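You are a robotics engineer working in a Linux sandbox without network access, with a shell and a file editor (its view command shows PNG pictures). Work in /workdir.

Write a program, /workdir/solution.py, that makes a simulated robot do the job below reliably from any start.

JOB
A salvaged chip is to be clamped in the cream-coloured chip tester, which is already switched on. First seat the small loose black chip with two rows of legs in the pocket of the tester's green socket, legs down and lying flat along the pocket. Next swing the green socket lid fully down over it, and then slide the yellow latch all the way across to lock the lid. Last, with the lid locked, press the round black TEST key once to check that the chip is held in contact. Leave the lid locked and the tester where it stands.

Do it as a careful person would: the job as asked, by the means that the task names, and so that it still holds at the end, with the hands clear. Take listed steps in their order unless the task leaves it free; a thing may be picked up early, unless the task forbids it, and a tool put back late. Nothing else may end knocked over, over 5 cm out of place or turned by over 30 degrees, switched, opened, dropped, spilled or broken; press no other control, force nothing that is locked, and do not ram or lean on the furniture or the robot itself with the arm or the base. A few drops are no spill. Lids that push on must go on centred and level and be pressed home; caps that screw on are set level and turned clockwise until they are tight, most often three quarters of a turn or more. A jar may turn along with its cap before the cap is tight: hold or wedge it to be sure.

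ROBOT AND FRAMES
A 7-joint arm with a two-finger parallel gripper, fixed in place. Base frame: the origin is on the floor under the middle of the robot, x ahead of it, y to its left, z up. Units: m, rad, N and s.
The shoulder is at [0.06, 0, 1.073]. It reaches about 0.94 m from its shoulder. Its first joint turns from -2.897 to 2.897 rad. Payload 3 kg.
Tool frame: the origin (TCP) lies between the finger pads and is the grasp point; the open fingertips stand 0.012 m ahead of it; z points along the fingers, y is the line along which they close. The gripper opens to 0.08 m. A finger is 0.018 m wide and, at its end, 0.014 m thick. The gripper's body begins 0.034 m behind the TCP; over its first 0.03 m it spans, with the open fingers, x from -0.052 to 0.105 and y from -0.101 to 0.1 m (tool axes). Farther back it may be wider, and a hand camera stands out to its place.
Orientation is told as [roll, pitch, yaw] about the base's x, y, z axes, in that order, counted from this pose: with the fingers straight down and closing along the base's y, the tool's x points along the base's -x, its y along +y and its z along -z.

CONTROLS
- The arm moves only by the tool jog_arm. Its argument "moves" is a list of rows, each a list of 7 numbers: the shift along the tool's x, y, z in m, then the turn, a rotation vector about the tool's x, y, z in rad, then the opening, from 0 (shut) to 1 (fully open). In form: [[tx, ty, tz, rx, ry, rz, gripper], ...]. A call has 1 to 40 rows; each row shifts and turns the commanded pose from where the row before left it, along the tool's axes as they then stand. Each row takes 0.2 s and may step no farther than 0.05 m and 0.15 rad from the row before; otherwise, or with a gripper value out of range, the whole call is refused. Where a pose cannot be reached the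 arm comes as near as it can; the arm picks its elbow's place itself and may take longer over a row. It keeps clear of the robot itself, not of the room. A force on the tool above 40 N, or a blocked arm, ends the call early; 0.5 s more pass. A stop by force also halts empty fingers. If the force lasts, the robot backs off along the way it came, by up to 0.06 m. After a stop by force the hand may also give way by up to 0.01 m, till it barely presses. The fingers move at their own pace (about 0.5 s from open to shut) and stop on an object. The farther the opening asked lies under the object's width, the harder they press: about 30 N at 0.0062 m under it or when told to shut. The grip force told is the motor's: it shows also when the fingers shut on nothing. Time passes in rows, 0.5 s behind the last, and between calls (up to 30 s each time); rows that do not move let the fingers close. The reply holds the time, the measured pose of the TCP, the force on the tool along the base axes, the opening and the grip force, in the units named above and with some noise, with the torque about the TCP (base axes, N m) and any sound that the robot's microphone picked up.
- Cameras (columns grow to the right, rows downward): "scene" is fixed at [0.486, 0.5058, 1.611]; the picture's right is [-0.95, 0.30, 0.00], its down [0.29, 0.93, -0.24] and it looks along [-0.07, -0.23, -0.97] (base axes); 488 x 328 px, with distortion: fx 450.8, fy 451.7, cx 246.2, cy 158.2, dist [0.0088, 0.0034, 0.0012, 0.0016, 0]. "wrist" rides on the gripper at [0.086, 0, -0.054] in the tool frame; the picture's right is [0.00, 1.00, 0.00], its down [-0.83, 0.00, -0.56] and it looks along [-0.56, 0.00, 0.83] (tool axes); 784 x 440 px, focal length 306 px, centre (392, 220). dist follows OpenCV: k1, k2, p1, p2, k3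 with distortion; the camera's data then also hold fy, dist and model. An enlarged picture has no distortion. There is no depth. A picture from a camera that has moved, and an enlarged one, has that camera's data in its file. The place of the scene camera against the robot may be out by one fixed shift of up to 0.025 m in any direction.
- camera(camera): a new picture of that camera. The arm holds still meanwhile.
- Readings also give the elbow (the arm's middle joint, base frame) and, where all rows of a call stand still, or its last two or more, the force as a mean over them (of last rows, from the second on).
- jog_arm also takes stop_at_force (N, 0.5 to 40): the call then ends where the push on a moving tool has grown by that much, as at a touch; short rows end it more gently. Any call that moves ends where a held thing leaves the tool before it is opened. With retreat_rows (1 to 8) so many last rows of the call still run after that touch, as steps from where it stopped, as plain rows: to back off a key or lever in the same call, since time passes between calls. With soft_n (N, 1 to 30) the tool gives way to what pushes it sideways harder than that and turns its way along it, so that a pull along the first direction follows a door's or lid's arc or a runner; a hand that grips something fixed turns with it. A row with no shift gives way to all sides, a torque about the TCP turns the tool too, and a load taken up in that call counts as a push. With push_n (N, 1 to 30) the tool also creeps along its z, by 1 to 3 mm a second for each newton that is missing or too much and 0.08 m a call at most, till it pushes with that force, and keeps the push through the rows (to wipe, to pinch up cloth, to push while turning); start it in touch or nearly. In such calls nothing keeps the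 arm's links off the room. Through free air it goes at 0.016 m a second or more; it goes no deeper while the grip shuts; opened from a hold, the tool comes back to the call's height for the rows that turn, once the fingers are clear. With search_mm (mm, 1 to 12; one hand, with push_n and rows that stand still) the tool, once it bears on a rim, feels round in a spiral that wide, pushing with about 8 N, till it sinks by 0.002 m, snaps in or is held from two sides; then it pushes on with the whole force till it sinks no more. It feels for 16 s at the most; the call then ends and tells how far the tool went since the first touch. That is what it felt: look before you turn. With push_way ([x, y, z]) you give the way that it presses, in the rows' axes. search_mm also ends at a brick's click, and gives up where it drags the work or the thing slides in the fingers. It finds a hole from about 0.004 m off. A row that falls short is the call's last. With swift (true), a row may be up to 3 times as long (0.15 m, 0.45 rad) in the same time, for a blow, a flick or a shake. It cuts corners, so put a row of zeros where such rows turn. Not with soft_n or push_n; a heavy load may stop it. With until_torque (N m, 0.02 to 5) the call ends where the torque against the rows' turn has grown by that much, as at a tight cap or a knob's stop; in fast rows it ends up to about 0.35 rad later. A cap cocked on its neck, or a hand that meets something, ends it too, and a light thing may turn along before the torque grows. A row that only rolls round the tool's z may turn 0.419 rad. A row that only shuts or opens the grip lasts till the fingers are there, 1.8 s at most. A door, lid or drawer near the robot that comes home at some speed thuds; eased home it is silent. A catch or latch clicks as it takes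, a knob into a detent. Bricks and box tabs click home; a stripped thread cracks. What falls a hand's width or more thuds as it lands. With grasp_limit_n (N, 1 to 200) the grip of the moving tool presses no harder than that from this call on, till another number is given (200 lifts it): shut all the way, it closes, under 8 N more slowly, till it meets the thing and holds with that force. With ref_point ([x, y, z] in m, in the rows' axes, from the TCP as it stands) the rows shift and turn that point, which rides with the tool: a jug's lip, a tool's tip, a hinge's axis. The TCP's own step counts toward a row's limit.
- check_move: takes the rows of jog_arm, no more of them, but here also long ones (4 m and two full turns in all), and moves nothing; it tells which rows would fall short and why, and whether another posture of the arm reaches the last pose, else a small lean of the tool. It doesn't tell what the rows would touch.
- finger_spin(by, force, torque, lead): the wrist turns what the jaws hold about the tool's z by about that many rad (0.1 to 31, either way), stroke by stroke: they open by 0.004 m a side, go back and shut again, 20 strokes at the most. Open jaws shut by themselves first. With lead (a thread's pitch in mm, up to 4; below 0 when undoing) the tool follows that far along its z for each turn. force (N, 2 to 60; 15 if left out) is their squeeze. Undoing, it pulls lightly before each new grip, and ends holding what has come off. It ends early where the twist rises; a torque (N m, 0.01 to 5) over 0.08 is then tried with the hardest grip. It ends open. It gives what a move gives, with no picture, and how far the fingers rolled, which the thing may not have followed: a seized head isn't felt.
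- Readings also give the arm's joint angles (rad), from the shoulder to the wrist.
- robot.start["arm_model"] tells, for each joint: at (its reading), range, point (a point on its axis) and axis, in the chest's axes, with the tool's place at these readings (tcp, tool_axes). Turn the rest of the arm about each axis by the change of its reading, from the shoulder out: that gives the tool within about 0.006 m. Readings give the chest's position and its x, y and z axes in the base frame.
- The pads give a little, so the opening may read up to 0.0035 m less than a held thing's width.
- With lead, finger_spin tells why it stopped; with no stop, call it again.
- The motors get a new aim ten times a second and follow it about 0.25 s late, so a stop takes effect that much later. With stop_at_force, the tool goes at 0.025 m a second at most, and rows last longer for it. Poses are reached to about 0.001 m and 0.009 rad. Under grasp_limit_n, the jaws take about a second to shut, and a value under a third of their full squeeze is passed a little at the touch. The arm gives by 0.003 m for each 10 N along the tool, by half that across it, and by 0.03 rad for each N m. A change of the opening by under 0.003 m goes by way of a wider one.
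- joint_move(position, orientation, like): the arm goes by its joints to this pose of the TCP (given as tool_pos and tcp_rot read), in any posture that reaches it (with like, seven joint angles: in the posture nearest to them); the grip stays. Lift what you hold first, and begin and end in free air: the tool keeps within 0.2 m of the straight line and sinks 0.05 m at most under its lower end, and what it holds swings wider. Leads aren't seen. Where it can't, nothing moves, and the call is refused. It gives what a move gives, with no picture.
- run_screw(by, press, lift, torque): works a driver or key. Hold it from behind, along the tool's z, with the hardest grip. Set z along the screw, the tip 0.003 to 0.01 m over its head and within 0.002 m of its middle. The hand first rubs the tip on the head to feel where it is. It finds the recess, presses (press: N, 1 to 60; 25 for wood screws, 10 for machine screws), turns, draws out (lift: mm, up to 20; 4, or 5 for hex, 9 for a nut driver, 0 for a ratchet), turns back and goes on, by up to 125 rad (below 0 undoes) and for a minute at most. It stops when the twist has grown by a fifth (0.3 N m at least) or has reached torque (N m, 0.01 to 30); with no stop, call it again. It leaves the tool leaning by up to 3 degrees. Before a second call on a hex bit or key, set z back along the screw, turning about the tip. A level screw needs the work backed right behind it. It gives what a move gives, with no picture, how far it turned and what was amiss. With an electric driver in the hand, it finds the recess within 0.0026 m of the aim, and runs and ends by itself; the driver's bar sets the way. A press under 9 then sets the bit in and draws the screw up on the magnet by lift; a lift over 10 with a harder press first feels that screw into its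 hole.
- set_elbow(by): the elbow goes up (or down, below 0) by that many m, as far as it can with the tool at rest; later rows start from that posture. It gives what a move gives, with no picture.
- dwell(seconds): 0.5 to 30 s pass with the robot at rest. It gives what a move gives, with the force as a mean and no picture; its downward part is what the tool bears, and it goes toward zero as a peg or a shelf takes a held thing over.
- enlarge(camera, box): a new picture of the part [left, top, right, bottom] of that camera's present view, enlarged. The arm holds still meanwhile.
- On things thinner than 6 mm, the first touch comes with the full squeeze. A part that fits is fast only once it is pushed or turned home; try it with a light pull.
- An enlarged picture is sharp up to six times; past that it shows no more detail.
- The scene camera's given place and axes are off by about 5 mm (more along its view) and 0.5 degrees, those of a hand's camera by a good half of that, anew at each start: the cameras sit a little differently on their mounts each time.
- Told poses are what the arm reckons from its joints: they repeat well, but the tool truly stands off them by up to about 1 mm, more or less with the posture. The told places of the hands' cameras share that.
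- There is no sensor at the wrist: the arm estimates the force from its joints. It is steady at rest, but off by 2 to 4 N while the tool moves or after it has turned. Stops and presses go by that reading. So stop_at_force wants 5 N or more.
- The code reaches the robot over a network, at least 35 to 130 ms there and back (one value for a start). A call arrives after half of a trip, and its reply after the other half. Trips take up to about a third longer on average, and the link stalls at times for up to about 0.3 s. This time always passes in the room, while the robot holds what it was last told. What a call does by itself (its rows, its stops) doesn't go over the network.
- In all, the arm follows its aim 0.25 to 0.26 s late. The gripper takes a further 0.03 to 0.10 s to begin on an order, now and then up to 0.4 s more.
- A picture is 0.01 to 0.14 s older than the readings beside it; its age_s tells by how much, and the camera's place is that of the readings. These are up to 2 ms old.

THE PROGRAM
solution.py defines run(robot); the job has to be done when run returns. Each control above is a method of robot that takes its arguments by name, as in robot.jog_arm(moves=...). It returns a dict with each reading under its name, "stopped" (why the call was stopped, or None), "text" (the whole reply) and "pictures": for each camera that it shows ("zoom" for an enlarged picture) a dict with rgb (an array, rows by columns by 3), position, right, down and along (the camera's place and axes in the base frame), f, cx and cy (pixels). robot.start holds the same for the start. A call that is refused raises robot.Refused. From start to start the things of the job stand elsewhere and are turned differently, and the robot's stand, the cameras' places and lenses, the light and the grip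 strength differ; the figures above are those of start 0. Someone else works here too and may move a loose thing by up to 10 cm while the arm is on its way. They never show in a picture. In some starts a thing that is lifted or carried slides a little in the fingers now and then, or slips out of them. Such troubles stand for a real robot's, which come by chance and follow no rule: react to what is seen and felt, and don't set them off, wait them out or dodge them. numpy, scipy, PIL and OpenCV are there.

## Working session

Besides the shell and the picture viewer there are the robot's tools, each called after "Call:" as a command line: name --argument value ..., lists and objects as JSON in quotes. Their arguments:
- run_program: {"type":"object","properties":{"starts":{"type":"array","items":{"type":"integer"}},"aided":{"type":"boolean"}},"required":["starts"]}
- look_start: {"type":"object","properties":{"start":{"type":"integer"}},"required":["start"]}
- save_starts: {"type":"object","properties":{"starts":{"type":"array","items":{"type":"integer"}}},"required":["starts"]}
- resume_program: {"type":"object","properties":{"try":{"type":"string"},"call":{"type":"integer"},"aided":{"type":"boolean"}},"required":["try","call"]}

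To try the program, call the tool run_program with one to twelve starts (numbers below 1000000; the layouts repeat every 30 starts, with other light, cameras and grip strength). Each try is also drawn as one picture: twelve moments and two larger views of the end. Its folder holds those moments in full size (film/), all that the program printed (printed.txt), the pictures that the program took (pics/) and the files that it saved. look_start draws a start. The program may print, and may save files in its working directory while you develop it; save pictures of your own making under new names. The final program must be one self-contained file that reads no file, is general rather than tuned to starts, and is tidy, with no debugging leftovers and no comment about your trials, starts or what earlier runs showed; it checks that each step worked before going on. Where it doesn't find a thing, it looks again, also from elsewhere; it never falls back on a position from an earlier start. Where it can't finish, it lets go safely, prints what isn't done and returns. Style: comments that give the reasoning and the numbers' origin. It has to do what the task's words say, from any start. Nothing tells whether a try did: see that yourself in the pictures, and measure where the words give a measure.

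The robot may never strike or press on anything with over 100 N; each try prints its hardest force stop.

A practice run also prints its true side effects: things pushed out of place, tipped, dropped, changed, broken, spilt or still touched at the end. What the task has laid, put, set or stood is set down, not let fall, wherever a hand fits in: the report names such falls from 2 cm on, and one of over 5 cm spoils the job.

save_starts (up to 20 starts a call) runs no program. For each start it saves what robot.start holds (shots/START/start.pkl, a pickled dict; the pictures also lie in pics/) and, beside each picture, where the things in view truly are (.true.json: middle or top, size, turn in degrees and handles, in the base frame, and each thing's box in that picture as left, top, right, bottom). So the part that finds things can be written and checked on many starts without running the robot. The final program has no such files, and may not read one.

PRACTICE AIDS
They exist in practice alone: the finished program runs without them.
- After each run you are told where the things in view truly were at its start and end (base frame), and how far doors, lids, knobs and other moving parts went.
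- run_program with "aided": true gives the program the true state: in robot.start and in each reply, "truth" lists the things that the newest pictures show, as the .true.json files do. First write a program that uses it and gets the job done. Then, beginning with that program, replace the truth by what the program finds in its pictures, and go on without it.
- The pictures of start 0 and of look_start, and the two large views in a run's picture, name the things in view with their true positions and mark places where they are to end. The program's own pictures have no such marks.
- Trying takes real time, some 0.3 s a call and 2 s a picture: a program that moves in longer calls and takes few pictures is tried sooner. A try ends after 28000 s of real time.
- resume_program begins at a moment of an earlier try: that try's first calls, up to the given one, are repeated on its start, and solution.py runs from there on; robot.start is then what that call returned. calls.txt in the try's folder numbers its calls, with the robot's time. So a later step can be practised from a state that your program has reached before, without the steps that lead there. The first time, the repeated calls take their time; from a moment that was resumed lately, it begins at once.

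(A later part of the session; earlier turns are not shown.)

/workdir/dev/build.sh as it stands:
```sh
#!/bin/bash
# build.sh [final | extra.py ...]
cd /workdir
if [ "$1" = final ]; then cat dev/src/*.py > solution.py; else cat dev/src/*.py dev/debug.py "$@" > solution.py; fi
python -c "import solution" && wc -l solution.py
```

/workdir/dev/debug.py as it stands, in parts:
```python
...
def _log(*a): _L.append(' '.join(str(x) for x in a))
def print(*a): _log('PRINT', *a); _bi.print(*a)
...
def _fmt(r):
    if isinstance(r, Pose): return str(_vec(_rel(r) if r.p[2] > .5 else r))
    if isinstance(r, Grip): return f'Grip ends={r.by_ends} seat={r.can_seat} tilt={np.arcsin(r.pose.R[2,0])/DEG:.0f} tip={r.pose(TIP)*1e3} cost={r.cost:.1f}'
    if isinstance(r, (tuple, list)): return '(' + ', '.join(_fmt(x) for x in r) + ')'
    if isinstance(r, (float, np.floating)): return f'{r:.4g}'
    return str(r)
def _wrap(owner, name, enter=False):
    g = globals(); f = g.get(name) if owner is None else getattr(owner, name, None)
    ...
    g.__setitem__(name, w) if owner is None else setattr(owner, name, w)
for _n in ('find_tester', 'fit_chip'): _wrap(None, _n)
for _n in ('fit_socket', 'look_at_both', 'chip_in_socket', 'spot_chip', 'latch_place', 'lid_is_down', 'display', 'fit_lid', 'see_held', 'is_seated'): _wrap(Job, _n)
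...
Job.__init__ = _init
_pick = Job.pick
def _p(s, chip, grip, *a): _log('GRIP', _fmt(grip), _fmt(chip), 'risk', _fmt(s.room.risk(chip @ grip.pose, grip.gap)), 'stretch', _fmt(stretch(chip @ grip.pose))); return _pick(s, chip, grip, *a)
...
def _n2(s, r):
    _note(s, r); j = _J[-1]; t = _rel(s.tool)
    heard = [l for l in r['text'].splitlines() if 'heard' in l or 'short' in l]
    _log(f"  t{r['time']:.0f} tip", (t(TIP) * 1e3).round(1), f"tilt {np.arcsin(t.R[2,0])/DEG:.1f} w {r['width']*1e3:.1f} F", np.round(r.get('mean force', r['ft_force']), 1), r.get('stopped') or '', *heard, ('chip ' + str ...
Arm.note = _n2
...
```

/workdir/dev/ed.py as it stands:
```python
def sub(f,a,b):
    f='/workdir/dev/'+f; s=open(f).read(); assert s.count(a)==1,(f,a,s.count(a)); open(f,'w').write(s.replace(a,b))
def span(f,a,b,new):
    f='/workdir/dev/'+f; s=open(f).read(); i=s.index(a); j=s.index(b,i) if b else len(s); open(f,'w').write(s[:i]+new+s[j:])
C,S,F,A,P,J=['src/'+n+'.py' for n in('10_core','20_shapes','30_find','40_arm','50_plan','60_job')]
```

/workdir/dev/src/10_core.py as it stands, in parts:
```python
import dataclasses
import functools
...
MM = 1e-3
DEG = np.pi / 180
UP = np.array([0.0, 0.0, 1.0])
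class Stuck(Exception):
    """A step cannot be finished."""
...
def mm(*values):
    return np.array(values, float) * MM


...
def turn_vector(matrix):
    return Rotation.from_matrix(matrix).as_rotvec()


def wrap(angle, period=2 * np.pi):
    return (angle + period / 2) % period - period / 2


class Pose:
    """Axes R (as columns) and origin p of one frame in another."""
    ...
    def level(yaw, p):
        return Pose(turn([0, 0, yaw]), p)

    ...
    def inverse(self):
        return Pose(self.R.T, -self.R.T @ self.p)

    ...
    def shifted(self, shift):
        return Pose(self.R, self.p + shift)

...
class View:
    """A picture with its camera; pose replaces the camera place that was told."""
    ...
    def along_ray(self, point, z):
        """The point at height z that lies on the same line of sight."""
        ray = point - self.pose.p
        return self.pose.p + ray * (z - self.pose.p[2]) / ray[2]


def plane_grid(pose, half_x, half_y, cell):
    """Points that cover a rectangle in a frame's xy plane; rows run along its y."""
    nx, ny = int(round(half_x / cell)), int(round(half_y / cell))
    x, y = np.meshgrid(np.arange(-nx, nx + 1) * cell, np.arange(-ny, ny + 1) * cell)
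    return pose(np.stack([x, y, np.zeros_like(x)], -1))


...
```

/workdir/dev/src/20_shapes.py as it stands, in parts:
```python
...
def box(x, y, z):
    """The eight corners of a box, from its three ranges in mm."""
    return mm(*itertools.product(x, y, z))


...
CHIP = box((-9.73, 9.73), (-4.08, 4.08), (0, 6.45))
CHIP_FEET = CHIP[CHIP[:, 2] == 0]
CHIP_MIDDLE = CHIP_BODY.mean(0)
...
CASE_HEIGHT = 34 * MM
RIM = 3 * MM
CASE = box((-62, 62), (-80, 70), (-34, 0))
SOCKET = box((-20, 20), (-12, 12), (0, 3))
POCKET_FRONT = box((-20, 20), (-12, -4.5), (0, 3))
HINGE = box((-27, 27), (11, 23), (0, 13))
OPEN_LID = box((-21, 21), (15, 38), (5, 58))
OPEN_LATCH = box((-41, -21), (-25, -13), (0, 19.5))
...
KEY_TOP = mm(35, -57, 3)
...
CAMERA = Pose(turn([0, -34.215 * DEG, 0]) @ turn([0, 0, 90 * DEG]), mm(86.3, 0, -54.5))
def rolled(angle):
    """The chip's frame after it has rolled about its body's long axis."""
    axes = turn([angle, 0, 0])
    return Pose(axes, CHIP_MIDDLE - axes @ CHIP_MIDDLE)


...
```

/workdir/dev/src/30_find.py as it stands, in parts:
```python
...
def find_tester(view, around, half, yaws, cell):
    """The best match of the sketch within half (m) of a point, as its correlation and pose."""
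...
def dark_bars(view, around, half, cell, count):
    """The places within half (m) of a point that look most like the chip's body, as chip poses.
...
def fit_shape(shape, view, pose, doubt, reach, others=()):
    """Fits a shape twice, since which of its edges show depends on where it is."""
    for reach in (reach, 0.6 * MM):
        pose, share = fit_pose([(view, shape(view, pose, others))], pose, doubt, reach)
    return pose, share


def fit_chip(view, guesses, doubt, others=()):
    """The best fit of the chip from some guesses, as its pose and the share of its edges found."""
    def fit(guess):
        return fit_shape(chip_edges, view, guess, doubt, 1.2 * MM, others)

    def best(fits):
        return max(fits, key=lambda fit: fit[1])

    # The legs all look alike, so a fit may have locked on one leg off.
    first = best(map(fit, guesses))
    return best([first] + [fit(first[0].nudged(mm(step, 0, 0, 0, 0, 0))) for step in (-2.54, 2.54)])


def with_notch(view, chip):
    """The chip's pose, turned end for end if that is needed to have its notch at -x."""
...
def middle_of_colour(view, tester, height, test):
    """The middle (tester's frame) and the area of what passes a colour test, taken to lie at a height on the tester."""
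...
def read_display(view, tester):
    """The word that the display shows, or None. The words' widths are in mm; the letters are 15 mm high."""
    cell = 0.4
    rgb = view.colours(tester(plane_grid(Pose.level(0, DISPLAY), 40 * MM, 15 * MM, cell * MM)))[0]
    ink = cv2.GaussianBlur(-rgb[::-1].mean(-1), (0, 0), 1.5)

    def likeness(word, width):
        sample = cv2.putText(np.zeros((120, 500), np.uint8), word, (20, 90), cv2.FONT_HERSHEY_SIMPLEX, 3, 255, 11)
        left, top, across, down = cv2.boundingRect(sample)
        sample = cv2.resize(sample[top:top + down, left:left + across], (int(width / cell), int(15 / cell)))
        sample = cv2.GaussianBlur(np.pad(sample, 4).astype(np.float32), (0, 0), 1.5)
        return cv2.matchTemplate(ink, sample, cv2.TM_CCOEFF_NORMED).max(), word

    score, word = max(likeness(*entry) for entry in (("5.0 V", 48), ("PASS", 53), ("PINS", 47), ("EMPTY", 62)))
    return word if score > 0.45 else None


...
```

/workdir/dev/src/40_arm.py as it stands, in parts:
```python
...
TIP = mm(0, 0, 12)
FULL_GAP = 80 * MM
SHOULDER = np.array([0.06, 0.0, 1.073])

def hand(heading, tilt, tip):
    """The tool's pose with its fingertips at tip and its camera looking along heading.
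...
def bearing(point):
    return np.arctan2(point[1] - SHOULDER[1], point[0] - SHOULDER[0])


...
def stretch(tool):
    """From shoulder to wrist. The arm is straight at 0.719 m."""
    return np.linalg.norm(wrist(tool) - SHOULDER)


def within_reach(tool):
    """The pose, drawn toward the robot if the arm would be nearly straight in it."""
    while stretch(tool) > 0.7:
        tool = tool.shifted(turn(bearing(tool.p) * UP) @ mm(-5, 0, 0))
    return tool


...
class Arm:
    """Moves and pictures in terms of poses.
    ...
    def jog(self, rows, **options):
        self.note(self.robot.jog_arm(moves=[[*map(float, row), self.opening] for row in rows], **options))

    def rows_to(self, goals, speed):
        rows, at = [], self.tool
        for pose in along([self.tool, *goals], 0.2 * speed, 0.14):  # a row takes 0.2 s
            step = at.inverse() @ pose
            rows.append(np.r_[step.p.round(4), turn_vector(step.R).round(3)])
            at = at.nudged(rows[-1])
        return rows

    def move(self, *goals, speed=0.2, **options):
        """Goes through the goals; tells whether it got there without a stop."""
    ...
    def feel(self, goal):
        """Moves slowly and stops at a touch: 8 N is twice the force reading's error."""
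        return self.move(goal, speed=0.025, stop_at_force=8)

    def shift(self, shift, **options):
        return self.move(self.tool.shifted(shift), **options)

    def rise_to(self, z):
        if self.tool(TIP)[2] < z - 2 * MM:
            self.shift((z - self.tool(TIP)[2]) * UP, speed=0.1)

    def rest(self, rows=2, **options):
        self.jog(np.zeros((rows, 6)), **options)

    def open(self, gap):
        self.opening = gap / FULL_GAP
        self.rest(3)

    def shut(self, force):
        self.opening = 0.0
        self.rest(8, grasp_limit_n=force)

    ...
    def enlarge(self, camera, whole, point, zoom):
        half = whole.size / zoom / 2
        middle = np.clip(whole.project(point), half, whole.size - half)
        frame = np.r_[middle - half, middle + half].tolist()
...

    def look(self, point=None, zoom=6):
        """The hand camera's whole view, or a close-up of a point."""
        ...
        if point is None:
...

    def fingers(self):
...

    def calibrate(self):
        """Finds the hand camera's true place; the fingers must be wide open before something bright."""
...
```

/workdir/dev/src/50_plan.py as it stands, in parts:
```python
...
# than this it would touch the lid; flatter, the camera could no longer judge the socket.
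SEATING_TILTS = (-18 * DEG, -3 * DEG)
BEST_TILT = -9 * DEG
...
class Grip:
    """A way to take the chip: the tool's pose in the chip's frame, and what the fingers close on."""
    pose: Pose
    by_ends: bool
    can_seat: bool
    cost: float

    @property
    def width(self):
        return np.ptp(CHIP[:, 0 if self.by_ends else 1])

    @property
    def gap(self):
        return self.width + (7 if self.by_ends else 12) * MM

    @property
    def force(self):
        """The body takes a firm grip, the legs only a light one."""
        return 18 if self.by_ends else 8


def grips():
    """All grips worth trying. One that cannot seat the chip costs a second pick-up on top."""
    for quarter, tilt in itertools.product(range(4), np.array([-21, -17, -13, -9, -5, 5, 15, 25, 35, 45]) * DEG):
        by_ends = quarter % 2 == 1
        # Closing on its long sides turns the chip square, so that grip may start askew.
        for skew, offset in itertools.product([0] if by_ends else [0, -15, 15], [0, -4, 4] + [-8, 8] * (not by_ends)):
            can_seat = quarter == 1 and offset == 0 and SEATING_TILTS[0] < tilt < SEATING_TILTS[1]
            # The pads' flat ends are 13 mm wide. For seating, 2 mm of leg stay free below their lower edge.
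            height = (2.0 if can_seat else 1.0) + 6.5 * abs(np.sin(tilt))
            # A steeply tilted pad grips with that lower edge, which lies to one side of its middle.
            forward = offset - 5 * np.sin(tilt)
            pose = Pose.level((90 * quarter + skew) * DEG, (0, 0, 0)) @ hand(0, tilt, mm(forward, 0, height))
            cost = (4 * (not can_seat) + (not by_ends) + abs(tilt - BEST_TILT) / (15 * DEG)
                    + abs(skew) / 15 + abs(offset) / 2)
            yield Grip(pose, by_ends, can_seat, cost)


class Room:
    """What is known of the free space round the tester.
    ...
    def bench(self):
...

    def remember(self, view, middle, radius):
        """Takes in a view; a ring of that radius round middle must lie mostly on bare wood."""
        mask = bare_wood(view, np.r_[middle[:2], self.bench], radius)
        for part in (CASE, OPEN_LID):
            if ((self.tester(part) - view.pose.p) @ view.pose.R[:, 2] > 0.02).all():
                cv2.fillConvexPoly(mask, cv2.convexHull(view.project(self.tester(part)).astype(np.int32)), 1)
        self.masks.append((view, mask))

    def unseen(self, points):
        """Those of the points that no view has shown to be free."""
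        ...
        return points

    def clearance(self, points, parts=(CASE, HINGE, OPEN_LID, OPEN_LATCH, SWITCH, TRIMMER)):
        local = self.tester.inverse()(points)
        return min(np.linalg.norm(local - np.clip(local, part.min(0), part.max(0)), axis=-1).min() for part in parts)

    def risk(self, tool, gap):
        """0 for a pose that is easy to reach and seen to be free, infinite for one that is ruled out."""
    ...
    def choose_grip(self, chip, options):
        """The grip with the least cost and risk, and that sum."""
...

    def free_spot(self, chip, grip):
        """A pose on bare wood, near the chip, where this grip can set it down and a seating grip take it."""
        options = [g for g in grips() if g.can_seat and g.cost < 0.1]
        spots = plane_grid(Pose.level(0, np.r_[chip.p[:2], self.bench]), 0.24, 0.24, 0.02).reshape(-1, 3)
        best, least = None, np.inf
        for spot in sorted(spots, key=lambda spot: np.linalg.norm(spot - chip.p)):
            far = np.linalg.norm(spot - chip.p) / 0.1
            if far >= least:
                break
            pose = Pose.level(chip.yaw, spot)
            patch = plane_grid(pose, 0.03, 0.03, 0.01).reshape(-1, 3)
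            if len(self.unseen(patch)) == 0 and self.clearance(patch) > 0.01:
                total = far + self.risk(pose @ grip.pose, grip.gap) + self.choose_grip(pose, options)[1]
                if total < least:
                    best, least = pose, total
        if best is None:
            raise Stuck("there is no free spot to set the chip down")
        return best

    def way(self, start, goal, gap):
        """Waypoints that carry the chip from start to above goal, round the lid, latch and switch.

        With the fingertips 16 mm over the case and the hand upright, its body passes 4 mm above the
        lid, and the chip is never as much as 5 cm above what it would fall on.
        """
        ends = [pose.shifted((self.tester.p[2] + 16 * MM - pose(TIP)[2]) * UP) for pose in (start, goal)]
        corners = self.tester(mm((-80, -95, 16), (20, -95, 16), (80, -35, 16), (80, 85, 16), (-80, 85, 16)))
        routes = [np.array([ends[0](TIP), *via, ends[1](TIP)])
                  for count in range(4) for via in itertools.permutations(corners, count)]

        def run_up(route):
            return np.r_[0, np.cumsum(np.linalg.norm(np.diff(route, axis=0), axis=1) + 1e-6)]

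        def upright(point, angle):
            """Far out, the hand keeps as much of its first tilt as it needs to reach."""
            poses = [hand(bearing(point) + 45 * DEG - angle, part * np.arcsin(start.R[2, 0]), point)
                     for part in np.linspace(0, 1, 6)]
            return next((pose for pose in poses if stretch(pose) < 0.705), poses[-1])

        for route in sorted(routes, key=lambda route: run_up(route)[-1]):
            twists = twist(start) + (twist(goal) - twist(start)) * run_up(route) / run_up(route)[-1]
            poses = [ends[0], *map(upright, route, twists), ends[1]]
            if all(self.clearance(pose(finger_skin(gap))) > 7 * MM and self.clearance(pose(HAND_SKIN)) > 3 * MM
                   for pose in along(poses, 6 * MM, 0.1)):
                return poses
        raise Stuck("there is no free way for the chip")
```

View /workdir/dev/m.png

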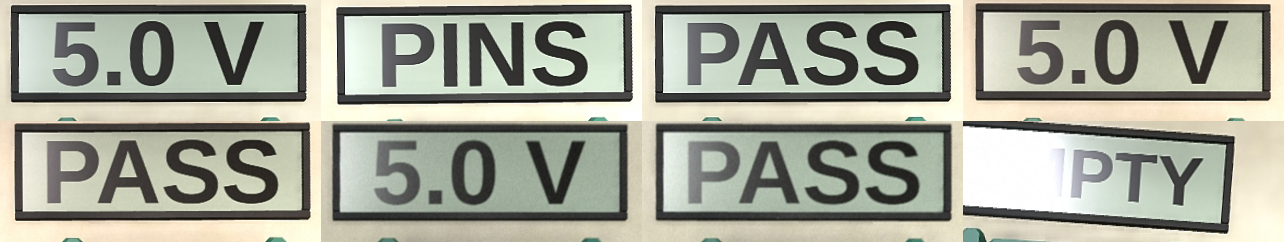

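```bash
cd /workdir && python - <<'E'
exec(open('dev/ed.py').read())
sub(F,'(("5.0 V", 48), ("PASS", 53), ("PINS", 47), ("EMPTY", 62))','(("5.0 V", 52.5), ("PASS", 58), ("PINS", 51), ("EMPTY", 62))')
span(A,'    def shift(self','    def rise_to','''    def shift(self, shift, **options):
        return self.move(self.tool.shifted(shift), **options)

    def land(self, goal):
        """Comes down on a pose, again and again until the sticking joints happen to stop at its height."""
        self.move(goal, speed=0.005)
        for _ in range(8):
            miss = goal.p - self.tool.p
            if (abs(miss) < mm(1, 1, 0.4)).all():
                break
            self.move(self.tool.shifted(3 * MM * UP), self.tool.shifted(0.6 * miss), speed=0.005)

''')
sub(A,'''    def shut(self, force):
        self.opening = 0.0
        self.rest(8, grasp_limit_n=force)''','''    def shut(self, force, gap=0.0):
        self.opening = gap / FULL_GAP
        self.rest(10, grasp_limit_n=force)''')
sub(S,'OPEN_LID = box((-21, 21), (15, 38), (5, 58))','LID_FOOT = box((-21, 21), (15, 26), (5, 35))  # the open lid leans back by 10 degrees\nLID_HEAD = box((-21, 21), (20, 38), (35, 58))')
sub(P,'for part in (CASE, OPEN_LID):','for part in (CASE, LID_FOOT, LID_HEAD):')
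sub(P,'(CASE, HINGE, OPEN_LID, OPEN_LATCH','(CASE, HINGE, LID_FOOT, LID_HEAD, OPEN_LATCH')
sub(P,'SEATING_TILTS = (-18 * DEG, -3 * DEG)','SEATING_TILTS = (-19 * DEG, -1 * DEG)')
span(P,'    def free_spot','    def way(','''    def free_spot(self, chip, grip):
        """A pose on bare wood, near the chip, where this grip can set it down and a seating grip take it."""
        options = [g for g in grips() if g.can_seat and g.cost < 0.1]
        spots = plane_grid(Pose.level(0, np.r_[chip.p[:2], self.bench]), 0.3, 0.3, 0.025).reshape(-1, 3)
        best, least = None, np.inf
        for spot in sorted(spots, key=lambda spot: np.linalg.norm(spot - chip.p)):
            far = np.linalg.norm(spot - chip.p) / 0.1
            if far >= least:
                break
            patch = plane_grid(Pose.level(0, spot), 0.03, 0.03, 0.01).reshape(-1, 3)
            if len(self.unseen(patch)) or self.clearance(patch) < 0.01:
                continue
            for eighths in range(-3, 5):
                pose = Pose.level(chip.yaw + eighths * 45 * DEG, spot)
                total = far + abs(eighths) / 8 + self.risk(pose @ grip.pose, grip.gap)
                if total < least:
                    total += self.choose_grip(pose, options)[1]
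                if total < least:
                    best, least = pose, total
        if best is None:
            raise Stuck("there is no free spot to set the chip down")
        return best

''')
sub(P,'[0] if by_ends else [0, -15, 15]','[0] if by_ends else range(-45, 46, 15)')
sub(P,'return self.width + (7 if self.by_ends else 12) * MM','return np.ptp(self.pose.inverse()(CHIP)[:, 1]) + (7 if self.by_ends else 10) * MM')
span(P,'    @property\n    def width','    @property\n    def gap','')
E
cat > dev/src/60_job.py <<'E'
# ---------------------------------------------------------------- the job

BENCH = 0.74  # the usual height of a bench: a first guess only, the socket's fit measures it
TRAVEL = 0.18  # fingertips over the bench: above the tallest things that stand on it
LEVEL = [2 * MM] * 3 + [0.2 * DEG] * 2 + [8 * DEG]  # the doubt in the pose of a thing that stands flat
LOOSE = [2 * MM] * 3 + [8 * DEG] * 3  # and of one that may be tilted
FORECOURT = (15, -36, 16)  # over the bare part of the case between socket, switch and key


class Lost(Exception):
    """The chip is not where it was taken to be."""


class Job:
    def __init__(self, robot):
        self.robot = robot
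        self.arm = Arm(robot)
        self.parked = self.arm.tool
        self.room = None
        self.chip_hints = []  # places where the chip may be, the likeliest first
        self.grip = None
        self.held = None  # the chip's pose in the tool's frame, while it is held

    @property
    def tester(self):
        return self.room.tester

    def at_tester(self, x, y, z, tilt=0.0):
        """The tool's pose with the fingertips at a place on the tester (mm) and the camera in front."""
        return self.tester @ hand(90 * DEG, tilt, mm(x, y, z))

    def go(self, *goals, speed=0.1, **options):
        """Moves through what ought to be free air."""
        arrived = self.arm.move(*goals, speed=speed, **options)
        self.check_hold()
        if not arrived:
            raise Stuck("the arm met something on its way")

    def creep(self, goal):
        """The same for the last centimetres, where a touch is more likely."""
        self.go(goal, speed=0.025, stop_at_force=TOUCH)

    def travel(self, goal):
        """Goes up, across to above the goal and down to it."""
        height = self.room.bench + TRAVEL
        self.arm.rise_to(height)
        self.go(goal.shifted(max(0, height - goal(TIP)[2]) * UP), speed=0.2)
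        self.go(goal)

    # ------------------------------------------------------------ finding the tester and the chip

    def scene_views(self):
        """Pictures from the fixed camera, each with the arm parked somewhere else."""
        for swing in (0, 35, -35):
            self.arm.rise_to(BENCH + TRAVEL)
            self.go(Pose.level(swing * DEG, SHOULDER) @ self.parked.shifted(-SHOULDER), speed=0.2)
            yield View(self.robot.camera(camera="scene")["pictures"]["scene"])

    def survey(self):
        """Finds the tester, first roughly with the fixed camera and then closely with the hand's."""
        for scene in self.scene_views():
            middle = scene.along_ray(scene.pose(UP), BENCH + CASE_HEIGHT)
            match, tester = find_tester(scene, middle, 0.6, np.arange(0, 360, 7.5) * DEG, 4 * MM)
            if match < 0.7:  # a blank box of the tester's size would reach 0.65
                continue
            self.room = Room(tester)
            self.chip_hints = self.spot_chip(scene)
            if self.measure_tester():
                # The fixed camera's told place is off by as much as the tester seemed to be.
                error = self.tester.p - tester.p
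                if np.linalg.norm(error) < 0.04:
                    scene.pose = scene.pose.shifted(error)
                    self.room.remember(scene, self.tester.p, 0.13)
                return
        raise Stuck("the tester was not found")

    def measure_tester(self):
        for side in (0, 50, -50):
            self.travel(within_reach(self.at_tester(side, 30, 120, 20 * DEG)))
            if self.arm.camera is CAMERA and not self.arm.calibrate():
                continue
            view = self.arm.look()
            yaws = self.tester.yaw + np.arange(-30, 31, 2) * DEG
            match, tester = find_tester(view, self.tester.p, 0.13, yaws, 2 * MM)
            if match < 0.65:
                continue
            self.room.tester = tester
            self.room.remember(view, tester.p, 0.11)
            self.go(self.at_tester(0, -15, 70), self.at_tester(0, -15, 35, BEST_TILT))
            if self.fit_socket(self.arm.look(tester.p, 3), reach=4 * MM):
                return True
        return False

    def fit_socket(self, view, others=(), reach=2 * MM):
        """Corrects the tester's pose from a view of the open socket; tells whether the socket was there.

        The view has to be a low one: seen steeply, the socket's front mirrors the case and vanishes.
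        """
        tester, share = fit_shape(socket_edges, view, self.tester, LEVEL, reach, [*self.arm.fingers(), *others])
        if share > 0.75:
            self.room.tester = Pose.level(tester.yaw, tester.p)
        return share > 0.75

    def spot_chip(self, scene):
        """Places where the fixed camera sees something like the chip, the likeliest first."""
        found = []
        for bar in dark_bars(scene, np.r_[self.tester.p[:2], self.room.bench], 0.5, 1.5 * MM, 6):
            close = View(self.arm.enlarge("scene", scene, bar.p, 6))
            found.append((self.fit_lying_chip(close, bar.p)[1], bar.p))
            if found[-1][0] > 0.6:
                break
        return [place for _, place in sorted(found, key=lambda entry: -entry[0])[:3]]

    def ground(self, view, point):
        """Where a chip would stand that a view shows at this point: on the tester or on the bench."""
        for part in (SOCKET, CASE):
            top = view.along_ray(point, self.tester(part)[:, 2].max() + CHIP_MIDDLE[2]) - CHIP_MIDDLE
            if self.room.clearance(top, [part]) < 0.1 * MM:
                return top
        return view.along_ray(point, self.room.bench + CHIP_MIDDLE[2]) - CHIP_MIDDLE

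    def fit_lying_chip(self, view, place):
        """Fits the chip near a place in a close-up; gives its pose and the share of its edges found."""
        guesses = [bar @ Pose.level(turned * DEG, (0, 0, 0))
                   for bar in dark_bars(view, place, 12 * MM, 0.5 * MM, 1) for turned in range(-24, 25, 8)]
        return fit_chip(chip_edges, view, guesses, LEVEL, self.arm.fingers()) if guesses else (None, 0.0)

    def look_for_chip(self, place):
        """Searches the surroundings of a place from above with the hand camera."""
        self.travel(within_reach(hand(bearing(place), 10 * DEG, np.r_[place[:2], self.room.bench + TRAVEL])))
        self.arm.open(FULL_GAP)
        view = self.arm.look()
        self.room.remember(view, place, 0.05 if self.room.clearance(place) > 0.03 else 0.12)
        for bar in dark_bars(view, np.r_[place[:2], self.room.bench], 0.15, 1 * MM, 4):
            spot = self.ground(view, bar(CHIP_MIDDLE))
            close = self.arm.look(spot)
            chip, share = self.fit_lying_chip(close, spot)
            if share > 0.6:
                # From so far off, what the chip stands on tells its height better than its size does.
                return Pose.level(with_notch(close, chip).yaw, self.ground(close, chip(CHIP_MIDDLE)))
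        return None

    def places_to_look(self):
        yield from self.chip_hints
        for scene in self.scene_views():
            yield from self.spot_chip(scene)
        yield from self.tester(mm(*itertools.product((0, -200, -400, 200, 400), (-50, 150), [0])))

    def find_chip(self):
        for place in self.places_to_look():
            chip = self.look_for_chip(place)
            if chip:
                self.chip_hints = [chip.p]
                return chip
        raise Stuck("the chip was not found")

    # ------------------------------------------------------------ handling the chip

    def pick(self, chip):
        """Comes down on the chip in stages, looks at each whether it is still there, and grips it."""
        self.grip = grip = self.room.choose_grip(chip, grips())[0]
        if grip is None:
            raise Stuck("the hand cannot get at the chip")
        self.travel((chip @ grip.pose).shifted(0.11 * UP))
        self.arm.open(grip.gap)
        for height in (45 * MM, 9 * MM):
            if not self.arm.feel((chip @ grip.pose).shifted(height * UP)):
                raise Lost("the hand met something on its way down")
            seen, share = self.fit_lying_chip(self.arm.look(chip(CHIP_MIDDLE)), chip.p)
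            if share < 0.5 or np.linalg.norm(seen.p - chip.p) > 8 * MM or abs(wrap(seen.yaw - chip.yaw, np.pi)) > 0.1:
                raise Lost("the chip no longer lies where it did")
            chip = Pose.level(chip.yaw + wrap(seen.yaw - chip.yaw, np.pi), seen.p)
        if not self.arm.feel((chip @ grip.pose).shifted(2 * MM * UP)):
            raise Lost("the fingers met something beside the chip")
        self.arm.land(chip @ grip.pose)
        self.arm.shut(grip.force)
        # The pads give by up to 3.5 mm.
        if self.arm.gap < np.ptp(CHIP[:, 0 if grip.by_ends else 1]) - 3.5 * MM:
            self.let_go()
            raise Lost("the fingers missed the chip")
        self.held = self.arm.tool.inverse() @ chip
        self.held.p[1] -= self.held(CHIP_MIDDLE)[1]  # the fingers centre it

    def check_hold(self):
        if self.held:
            self.chip_hints = [self.arm.tool(TIP)]
            if self.arm.stopped:
                self.arm.rest(6)  # time for the fingers to shut if the chip has gone
            if self.arm.gap < 2 * MM:
                self.held = None
                raise Lost("the chip has slipped out of the fingers")

    def carry(self, goal):
        self.go(self.arm.tool.shifted((self.at_tester(*FORECOURT)(TIP) - self.arm.tool(TIP)) * UP), speed=0.05)
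        if self.room.clearance(self.arm.tool(TIP), [SOCKET]) < 16 * MM:
            self.go(self.arm.tool.shifted(self.at_tester(*FORECOURT)(TIP) - self.arm.tool(TIP)), speed=0.05)
        for pose in self.room.way(self.arm.tool, goal, self.arm.gap):
            self.go(pose)

    def let_go(self):
        self.held = None
        self.arm.open(self.grip.gap)
        self.arm.shift(25 * MM * UP, speed=0.04)

    def set_down(self):
        """Stands the held chip on the bench, where it can be taken the way that seating needs."""
        goal = self.room.free_spot(self.arm.tool @ self.grip.pose.inverse(), self.grip) @ self.grip.pose
        goal = goal.shifted((self.room.bench - (goal @ self.held)(CHIP)[:, 2].min()) * UP)
        self.carry(goal)
        # A millimetre stays for the arm's error, so that the legs are not pressed on the wood.
        if self.arm.feel(goal.shifted(3 * MM * UP)):
            self.arm.feel(goal.shifted(1 * MM * UP))
        self.check_hold()
        self.let_go()

    def held_place(self):
        """The held chip's pose in the tester's frame."""
        return self.tester.inverse() @ self.arm.tool @ self.held

    def look_at_both(self):
        """Measures the held chip and the socket in one picture, so that the arm's own errors drop out."""
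        chip = self.arm.tool @ self.held
        view = self.arm.look((chip.p + self.tester(mm(0, -4, 3))) / 2, 5)
        self.check_hold()
        guesses = [chip.shifted(-slid * MM * UP) @ rolled(roll * DEG) for slid in (0, 2) for roll in (0, -15, 15)]
        chip, share = fit_chip(chip_front_edges, view, guesses, LOOSE, [*self.arm.fingers(), self.tester(POCKET_FRONT)])
        if share < 0.7:
            raise Lost("the chip does not sit right in the fingers")
        self.held = self.arm.tool.inverse() @ chip
        if not self.fit_socket(view, [chip(CHIP)]):
            raise Stuck("the socket is not where it was")

    def hover(self, place):
        """Holds the chip level, with its feet at a place in the tester's frame."""
        goal = Pose.level(0, place) @ self.held.inverse()
        if not SEATING_TILTS[0] < np.arcsin(goal.R[2, 0]) < SEATING_TILTS[1]:
            raise Lost("the chip has turned in the fingers")
        self.go(self.tester @ goal, speed=0.01)

    def lower_into_pocket(self, aim):
        """Lowers the chip in half millimetres till its feet are well under the rim; tells whether they got there.

        The joints stick and slip by about a millimetre, more than the chip's play of 0.6 mm along the
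        pocket and 0.45 mm across. When it has wandered off just over the rim, it goes up and comes again.
        """
        asked = np.inf
        for _ in range(120):
            self.go(self.arm.tool.shifted(-0.5 * MM * UP))
            miss = self.held_place().p - aim
            over_rim = miss[2] - RIM
            asked = min(over_rim, asked - 0.5 * MM)
            if over_rim < -1.3 * MM:
                return True
            if -0.5 * MM < over_rim < 1 * MM and (abs(miss[:2]) > mm(0.5, 0.35)).any():
                again = self.arm.tool.shifted(self.tester.R @ np.r_[-0.5 * miss[:2], 1.5 * MM - over_rim])
                self.go(again.shifted(3 * MM * UP), again, speed=0.005)
                asked = np.inf
            elif over_rim < 1 * MM and over_rim - asked > 1.8 * MM:  # about 4 N on the legs, beyond the sticking
                break
        return False

    def insert(self):
        self.carry(self.at_tester(*FORECOURT))
        self.go(self.at_tester(0, -1, 16, BEST_TILT), speed=0.04)
        # The way across the pocket is nearly the line of sight, so it is measured least well.
        for across in (0, 0.35, -0.35, 0.7, -0.7):
            aim = mm(0, across, 0)
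            self.hover(aim + (RIM + 4.5 * MM) * UP)
            self.look_at_both()
            self.hover(aim + (RIM + 2 * MM) * UP)
            if self.lower_into_pocket(aim):
                self.look_at_both()
                if self.held_place()(CHIP_FEET)[:, 2].max() < RIM - 0.4 * MM:
                    self.let_go()
                    return
            self.go(self.arm.tool.shifted(5 * MM * UP), speed=0.01)
        raise Lost("the chip does not go into the pocket")

    def is_seated(self):
        """Looks whether the chip stands on the pocket's floor with its notch on the side marked NOTCH.

        With one row of legs on the rim it would lean by 22 degrees, with one end there by 9.
        """
        self.go(self.at_tester(0, -10, 30, BEST_TILT))
        view = self.arm.look(self.tester(CHIP_MIDDLE), 5)
        chip, share = fit_chip(chip_front_edges, view, [self.tester], LOOSE, [self.tester(POCKET_FRONT)])
        self.fit_socket(view, [chip(CHIP)])
        chip = self.tester.inverse() @ with_notch(view, chip)
        return (share > 0.6 and (abs(chip.p) < mm(1.2, 1.2, 0.8)).all()
                and (abs(turn_vector(chip.R)) < np.array([11, 4.5, 6]) * DEG).all())

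    def seat_chip(self):
        for _ in range(14):
            try:
                if self.held:
                    self.set_down()
                self.pick(self.find_chip())
                if self.grip.can_seat:
                    self.insert()
                    if self.is_seated():
                        return
                    print("Once more: the chip does not lie right in the pocket.")
            except Lost as trouble:
                print(f"Once more: {trouble}.")
        raise Stuck("the chip could not be seated")

    # ------------------------------------------------------------ lid, latch and key

    def inspect(self, x=-35):
        """A close-up of lid, latch and display. It is taken from the left, where the display does not glare."""
        self.arm.rise_to(self.tester.p[2] + 70 * MM)
        self.go(self.at_tester(x, 30, 70))
        return self.arm.look(self.tester(mm(-5, 5, 10)), 2.3)

    def shut_lid(self):
        """Strokes the lid over its hinge with the shut fingertips, and eases it down.

        The hinge is at y = 17, z = 8, and the lid stays at any angle. When it is down its top is at z = 9.7.
        """
        arc = [(29, 46), (19, 45), (9, 42), (2, 36), (-4, 29), (-7, 22), (-9, 16)]
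        self.arm.rise_to(self.tester.p[2] + 75 * MM)
        self.arm.shut(20)
        for depth in (8.2, 7.7, 7.2):
            self.go(self.at_tester(0, 54, 75))
            self.creep(self.at_tester(0, 54, 46))
            if self.arm.move(*[self.at_tester(0, y, z) for y, z in arc], speed=0.02, stop_at_force=TOUCH):
                self.arm.move(self.at_tester(0, -9, depth), speed=0.0015, stop_at_force=TOUCH)
            height = self.arm.tool(TIP)[2] - self.tester.p[2]
            # The shut lid is a green patch round y = -4; with the open one the patch lies round y = 15.
            middle, area = middle_of_colour(self.inspect(), self.tester, 10 * MM, lambda red, _: red < -0.25)
            if height < 11.3 * MM and area > 1000 * MM ** 2 and middle[1] < 4 * MM:
                return
        raise Stuck("the lid does not go fully down")

    def lock_latch(self):
        """Pinches the latch's knob toward the lid's far edge: pushed with one finger, the tester would slide first.

        Knob and edge are 60 mm apart with the latch open and 53 mm with it all the way across.
        """
        for force in (7, 10, 13):
            self.go(self.at_tester(-10, -19, 40))
            self.arm.open(70 * MM)
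            self.creep(self.at_tester(-9, -19, 6.5))
            self.go(self.at_tester(-6.5, -19, 6.5))
            self.arm.shut(force, 48 * MM)
            across = 51 * MM < self.arm.gap < 53.4 * MM
            self.arm.open(64 * MM)
            self.go(self.at_tester(-6.5, -19, 35), speed=0.04)
            # The knob's top goes from x = -34 to -27.
            middle, area = middle_of_colour(self.inspect(), self.tester, 19 * MM, lambda _, yellow: yellow > 0.35)
            if across and area > 50 * MM ** 2 and middle[0] > -30.5 * MM:
                return
        raise Stuck("the latch does not go all the way across")

    def press_key(self):
        """Presses TEST and lets it go in the same call. Only a press that left no trace is made again."""
        x, y, z = KEY_TOP / MM
        self.arm.shut(20)
        for depth in (3.5, 4.5, 5.5):  # the key travels 1.5 mm, and the arm gives
            self.go(self.at_tester(x, y, 40))
            self.creep(self.at_tester(x, y, z + 4))
            rows = self.arm.rows_to([self.at_tester(x, y, z - depth)], 0.005)
            self.arm.jog(rows + [np.zeros(6)] * 2 + [mm(0, 0, -5, 0, 0, 0)] * 2, stop_at_force=TOUCH, retreat_rows=2)
            clicked = self.arm.clicked
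            word = read_display(self.inspect(), self.tester)
            if word != "PASS":
                word = read_display(self.inspect(-65), self.tester)
            if word == "PASS":
                return
            if clicked or word != "5.0 V":
                raise Stuck(f"TEST was pressed, but the display shows {word or 'nothing legible'}")
        raise Stuck("the TEST key does not answer")

    def withdraw(self):
        """Sets down what is still held and takes the hand clear."""
        with contextlib.suppress(Stuck, Lost, self.robot.Refused):
            if self.held:
                self.set_down()
        with contextlib.suppress(self.robot.Refused):
            if self.held:
                self.arm.feel(self.arm.tool.shifted((self.room.bench - self.arm.tool(TIP)[2]) * UP))
                self.let_go()
            self.arm.rise_to(BENCH + TRAVEL)


def run(robot):
    job = Job(robot)
    steps = [("find the tester", job.survey), ("seat the chip", job.seat_chip), ("shut the lid", job.shut_lid),
             ("lock the latch", job.lock_latch), ("check the contact with TEST", job.press_key)]
    try:
        while steps:
            name, step = steps[0]
            step()
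            print(f"Done: {name}.")
            del steps[0]
    except (Stuck, robot.Refused) as trouble:
        print(f"Stopped: {trouble}. Not done: {', '.join(name for name, _ in steps)}.")
    job.withdraw()
E
python - <<'E'
exec(open('dev/ed.py').read())
sub(C,'import dataclasses','import contextlib\nimport dataclasses')
sub(F,'def fit_chip(view, guesses','def fit_chip(shape, view, guesses')
sub(F,'return fit_shape(chip_edges, view, guess,','return fit_shape(shape, view, guess,')
sub(A,'SHOULDER = np','TOUCH = 8  # N: twice the error of the force reading\nSHOULDER = np')
sub(A,'''"""Moves slowly and stops at a touch: 8 N is twice the force reading's error."""
        return self.move(goal, speed=0.025, stop_at_force=8)''','''"""Moves slowly and stops at a touch."""
        return self.move(goal, speed=0.025, stop_at_force=TOUCH)''')
span('debug.py','_pick = Job.pick','_note = ','''_cg = Room.choose_grip
def _p(s, chip, options):
    r = _cg(s, chip, options)
    if not isinstance(options, list): _log('GRIP', _fmt(r), _fmt(chip), r[0] and _fmt(stretch(chip @ r[0].pose)))
    return r
Room.choose_grip = _p
''')
sub('debug.py',"('find_tester', 'fit_chip')","('find_tester', 'fit_chip', 'read_display', 'middle_of_colour')")
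sub('debug.py',"    return str(r)\n","    if isinstance(r, np.ndarray): return str((r * 1e3).round(1))\n    return str(r)\n")
sub('debug.py',"r.get('stopped') or ''","(r.get('stopped') or '')[:70]")
sub('debug.py',"'short' in l]","'short' in l or 'reach' in l]")
E
dev/build.sh; cat dev/t10.py
```

```text
1321 solution.py
exec(open('/workdir/dev/lib.py').read())
for n in range(30):
    st=pickle.load(open(f'shots/{n}/start.pkl','rb')); th={t['name']:t for t in json.load(open(f'shots/{n}/pics/000_scene.true.json'))['things']}
    v=View(st['pictures']['scene']); t=th.get('test socket'); c=th['logic chip']
    s,p=find_tester(v,v.along_ray(v.pose([0,0,1]),.774),.6,np.arange(0,360,7.5)*DEG,4e-3)
    v.pose=v.pose.shifted(t['top']-p.p);T=Pose.level(t['yaw']*DEG,t['top']);C=Pose.level(c['yaw']*DEG,c['centre'][:2]+[.74])
    R=Room(T);R.remember(v,T.p,.13);t0=time.process_time()
    g,cost=R.choose_grip(C,grips())
    if g is None: print(n,'none');continue
    tool=C@g.pose;o=f'{n} ends {g.by_ends} seat {g.can_seat} tilt {np.arcsin(tool.R[2,0])/DEG:.0f} cost {g.cost:.1f} {cost:.1f} stretch {stretch(tool):.3f} tw {twist(tool):.1f}'
    try:
        if not g.can_seat:
            S=R.free_spot(C,g);w=R.way(tool,S@g.pose,g.width);o+=f' spot {(T.inverse()(C.p)[:2]*1e3).round()}>{(T.inverse()(S.p)[:2]*1e3).round()} {len(w)}';C=S;g,cost=R.choose_grip(C,grips());o+=f' {g.can_seat}'
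        w=R.way(C@g.pose,T@hand(90*DEG,0,mm(12,-36,16)),g.width);o+=f' way {len(w)-4}'
    except Stuck as e:o+=str(e)
    print(o,round(time.process_time()-t0,1))
```

```bash
cd /workdir && sed -i 's/g\.width/(.0185 if g.by_ends else .008)/g; s/mm(12,-36/mm(15,-36/' dev/t10.py && python dev/t10.py | sed 's/True/T/g;s/False/F/g;s/  */ /g'
```

```text
0 ends T seat T tilt -5 cost 0.3 1.9 stretch 0.556 tw 1.2 way 1 0.1
1 ends T seat F tilt -9 cost 4.0 4.6 stretch 0.436 tw -0.1 spot [ 81. -33.]>[131. -33.] 4 T way 0 0.2
2 ends F seat F tilt 25 cost 10.3 14.9 stretch 0.716 tw -2.0 spot [-74. 134.]>[-149. -66.] 7 T way 2 0.7
3 ends T seat F tilt 5 cost 4.9 6.0 stretch 0.601 tw 0.3 spot [-86. -85.]>[-111. -60.] 4 T way 2 0.2
4 ends T seat T tilt -9 cost 0.0 3.4 stretch 0.686 tw 1.6 way 2 0.3
5 ends F seat F tilt -9 cost 5.0 5.0 stretch 0.695 tw -2.2 spot [-30. 102.]>[-30. 127.] 4 T way 2 0.2
6 ends T seat T tilt -5 cost 0.3 3.1 stretch 0.518 tw -1.9 way 1 0.1
7 ends T seat T tilt -5 cost 0.3 2.4 stretch 0.691 tw -2.3 way 2 0.2
8 ends T seat F tilt -21 cost 4.8 4.8 stretch 0.699 tw 1.5 spot [-325. -63.]>[-250. -63.] 4 T way 2 0.3
9 ends T seat F tilt -13 cost 4.3 4.3 stretch 0.635 tw -2.2 spot [-117. -10.]>[-142. -10.] 4 T way 2 0.2
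10 ends F seat F tilt -13 cost 5.3 7.3 stretch 0.702 tw 0.6 spot [-217. 80.]>[-235. -8.] 4 T way 2 0.3
11 ends T seat T tilt -5 cost 0.3 0.7 stretch 0.700 tw -1.8 way 2 0.1
12 ends T seat T tilt -17 cost 0.5 1.5 stretch 0.707 tw 1.2 way 2 0.1
13 ends T seat T tilt -9 cost 0.0 0.0 stretch 0.688 tw -2.3 way 2 0.1
14 ends F seat F tilt 35 cost 10.9 13.0 stretch 0.705 tw -2.1 spot [-209. 120.]>[-156. 31.] 4 T way 2 0.3
15 ends T seat F tilt -17 cost 4.5 7.0 stretch 0.576 tw 2.4 spot [-91. -60.]>[-141. -35.] 4 T way 2 0.3
16 ends F seat F tilt -17 cost 5.5 5.9 stretch 0.702 tw 0.2 spot [-388. 11.]>[-371. -42.] 4 T way 2 0.2
17 ends F seat F tilt -21 cost 5.8 6.7 stretch 0.701 tw 0.2 spot [-141. 161.]>[-88. 144.] 4 T way 2 0.3
18 ends T seat F tilt 25 cost 6.3 6.6 stretch 0.704 tw -2.7 spot [-188. 79.]>[-163. 29.] 4 T way 2 0.2
19 ends T seat T tilt -5 cost 0.3 0.9 stretch 0.666 tw 0.0 way 2 0.1
20 ends F seat F tilt 35 cost 10.9 11.4 stretch 0.704 tw -2.1 spot [-378. -43.]>[-328. -93.] 4 T way 1 0.3
21 ends T seat T tilt -17 cost 0.5 3.0 stretch 0.708 tw 0.2 way 2 0.2
22 ends T seat T tilt -9 cost 0.0 0.3 stretch 0.539 tw -0.8 way 1 0.1
23 ends T seat F tilt -21 cost 4.8 6.4 stretch 0.703 tw 0.2 spot [-267. 16.]>[-242. -59.] 4 T way 1 0.2
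24 ends T seat T tilt -5 cost 0.3 1.1 stretch 0.704 tw -2.1 way 2 0.1
25 ends F seat F tilt 45 cost 15.6 22.2 stretch 0.717 tw -2.6 spot [-359. 16.]>[-284. -34.] 4 T way 2 0.5
26 ends T seat T tilt -5 cost 0.3 1.4 stretch 0.654 tw 0.7 way 2 0.1
27 ends T seat F tilt -17 cost 4.5 4.5 stretch 0.704 tw -0.2 spot [-129. 95.]>[-165. -46.] 4 T way 2 0.3
28 ends F seat F tilt 5 cost 5.9 5.9 stretch 0.485 tw -1.6 spot [ -29. -107.]>[-129. -57.] 4 T way 2 0.3
29 ends T seat T tilt -9 cost 0.0 0.0 stretch 0.675 tw 1.1 way 2 0.1
```

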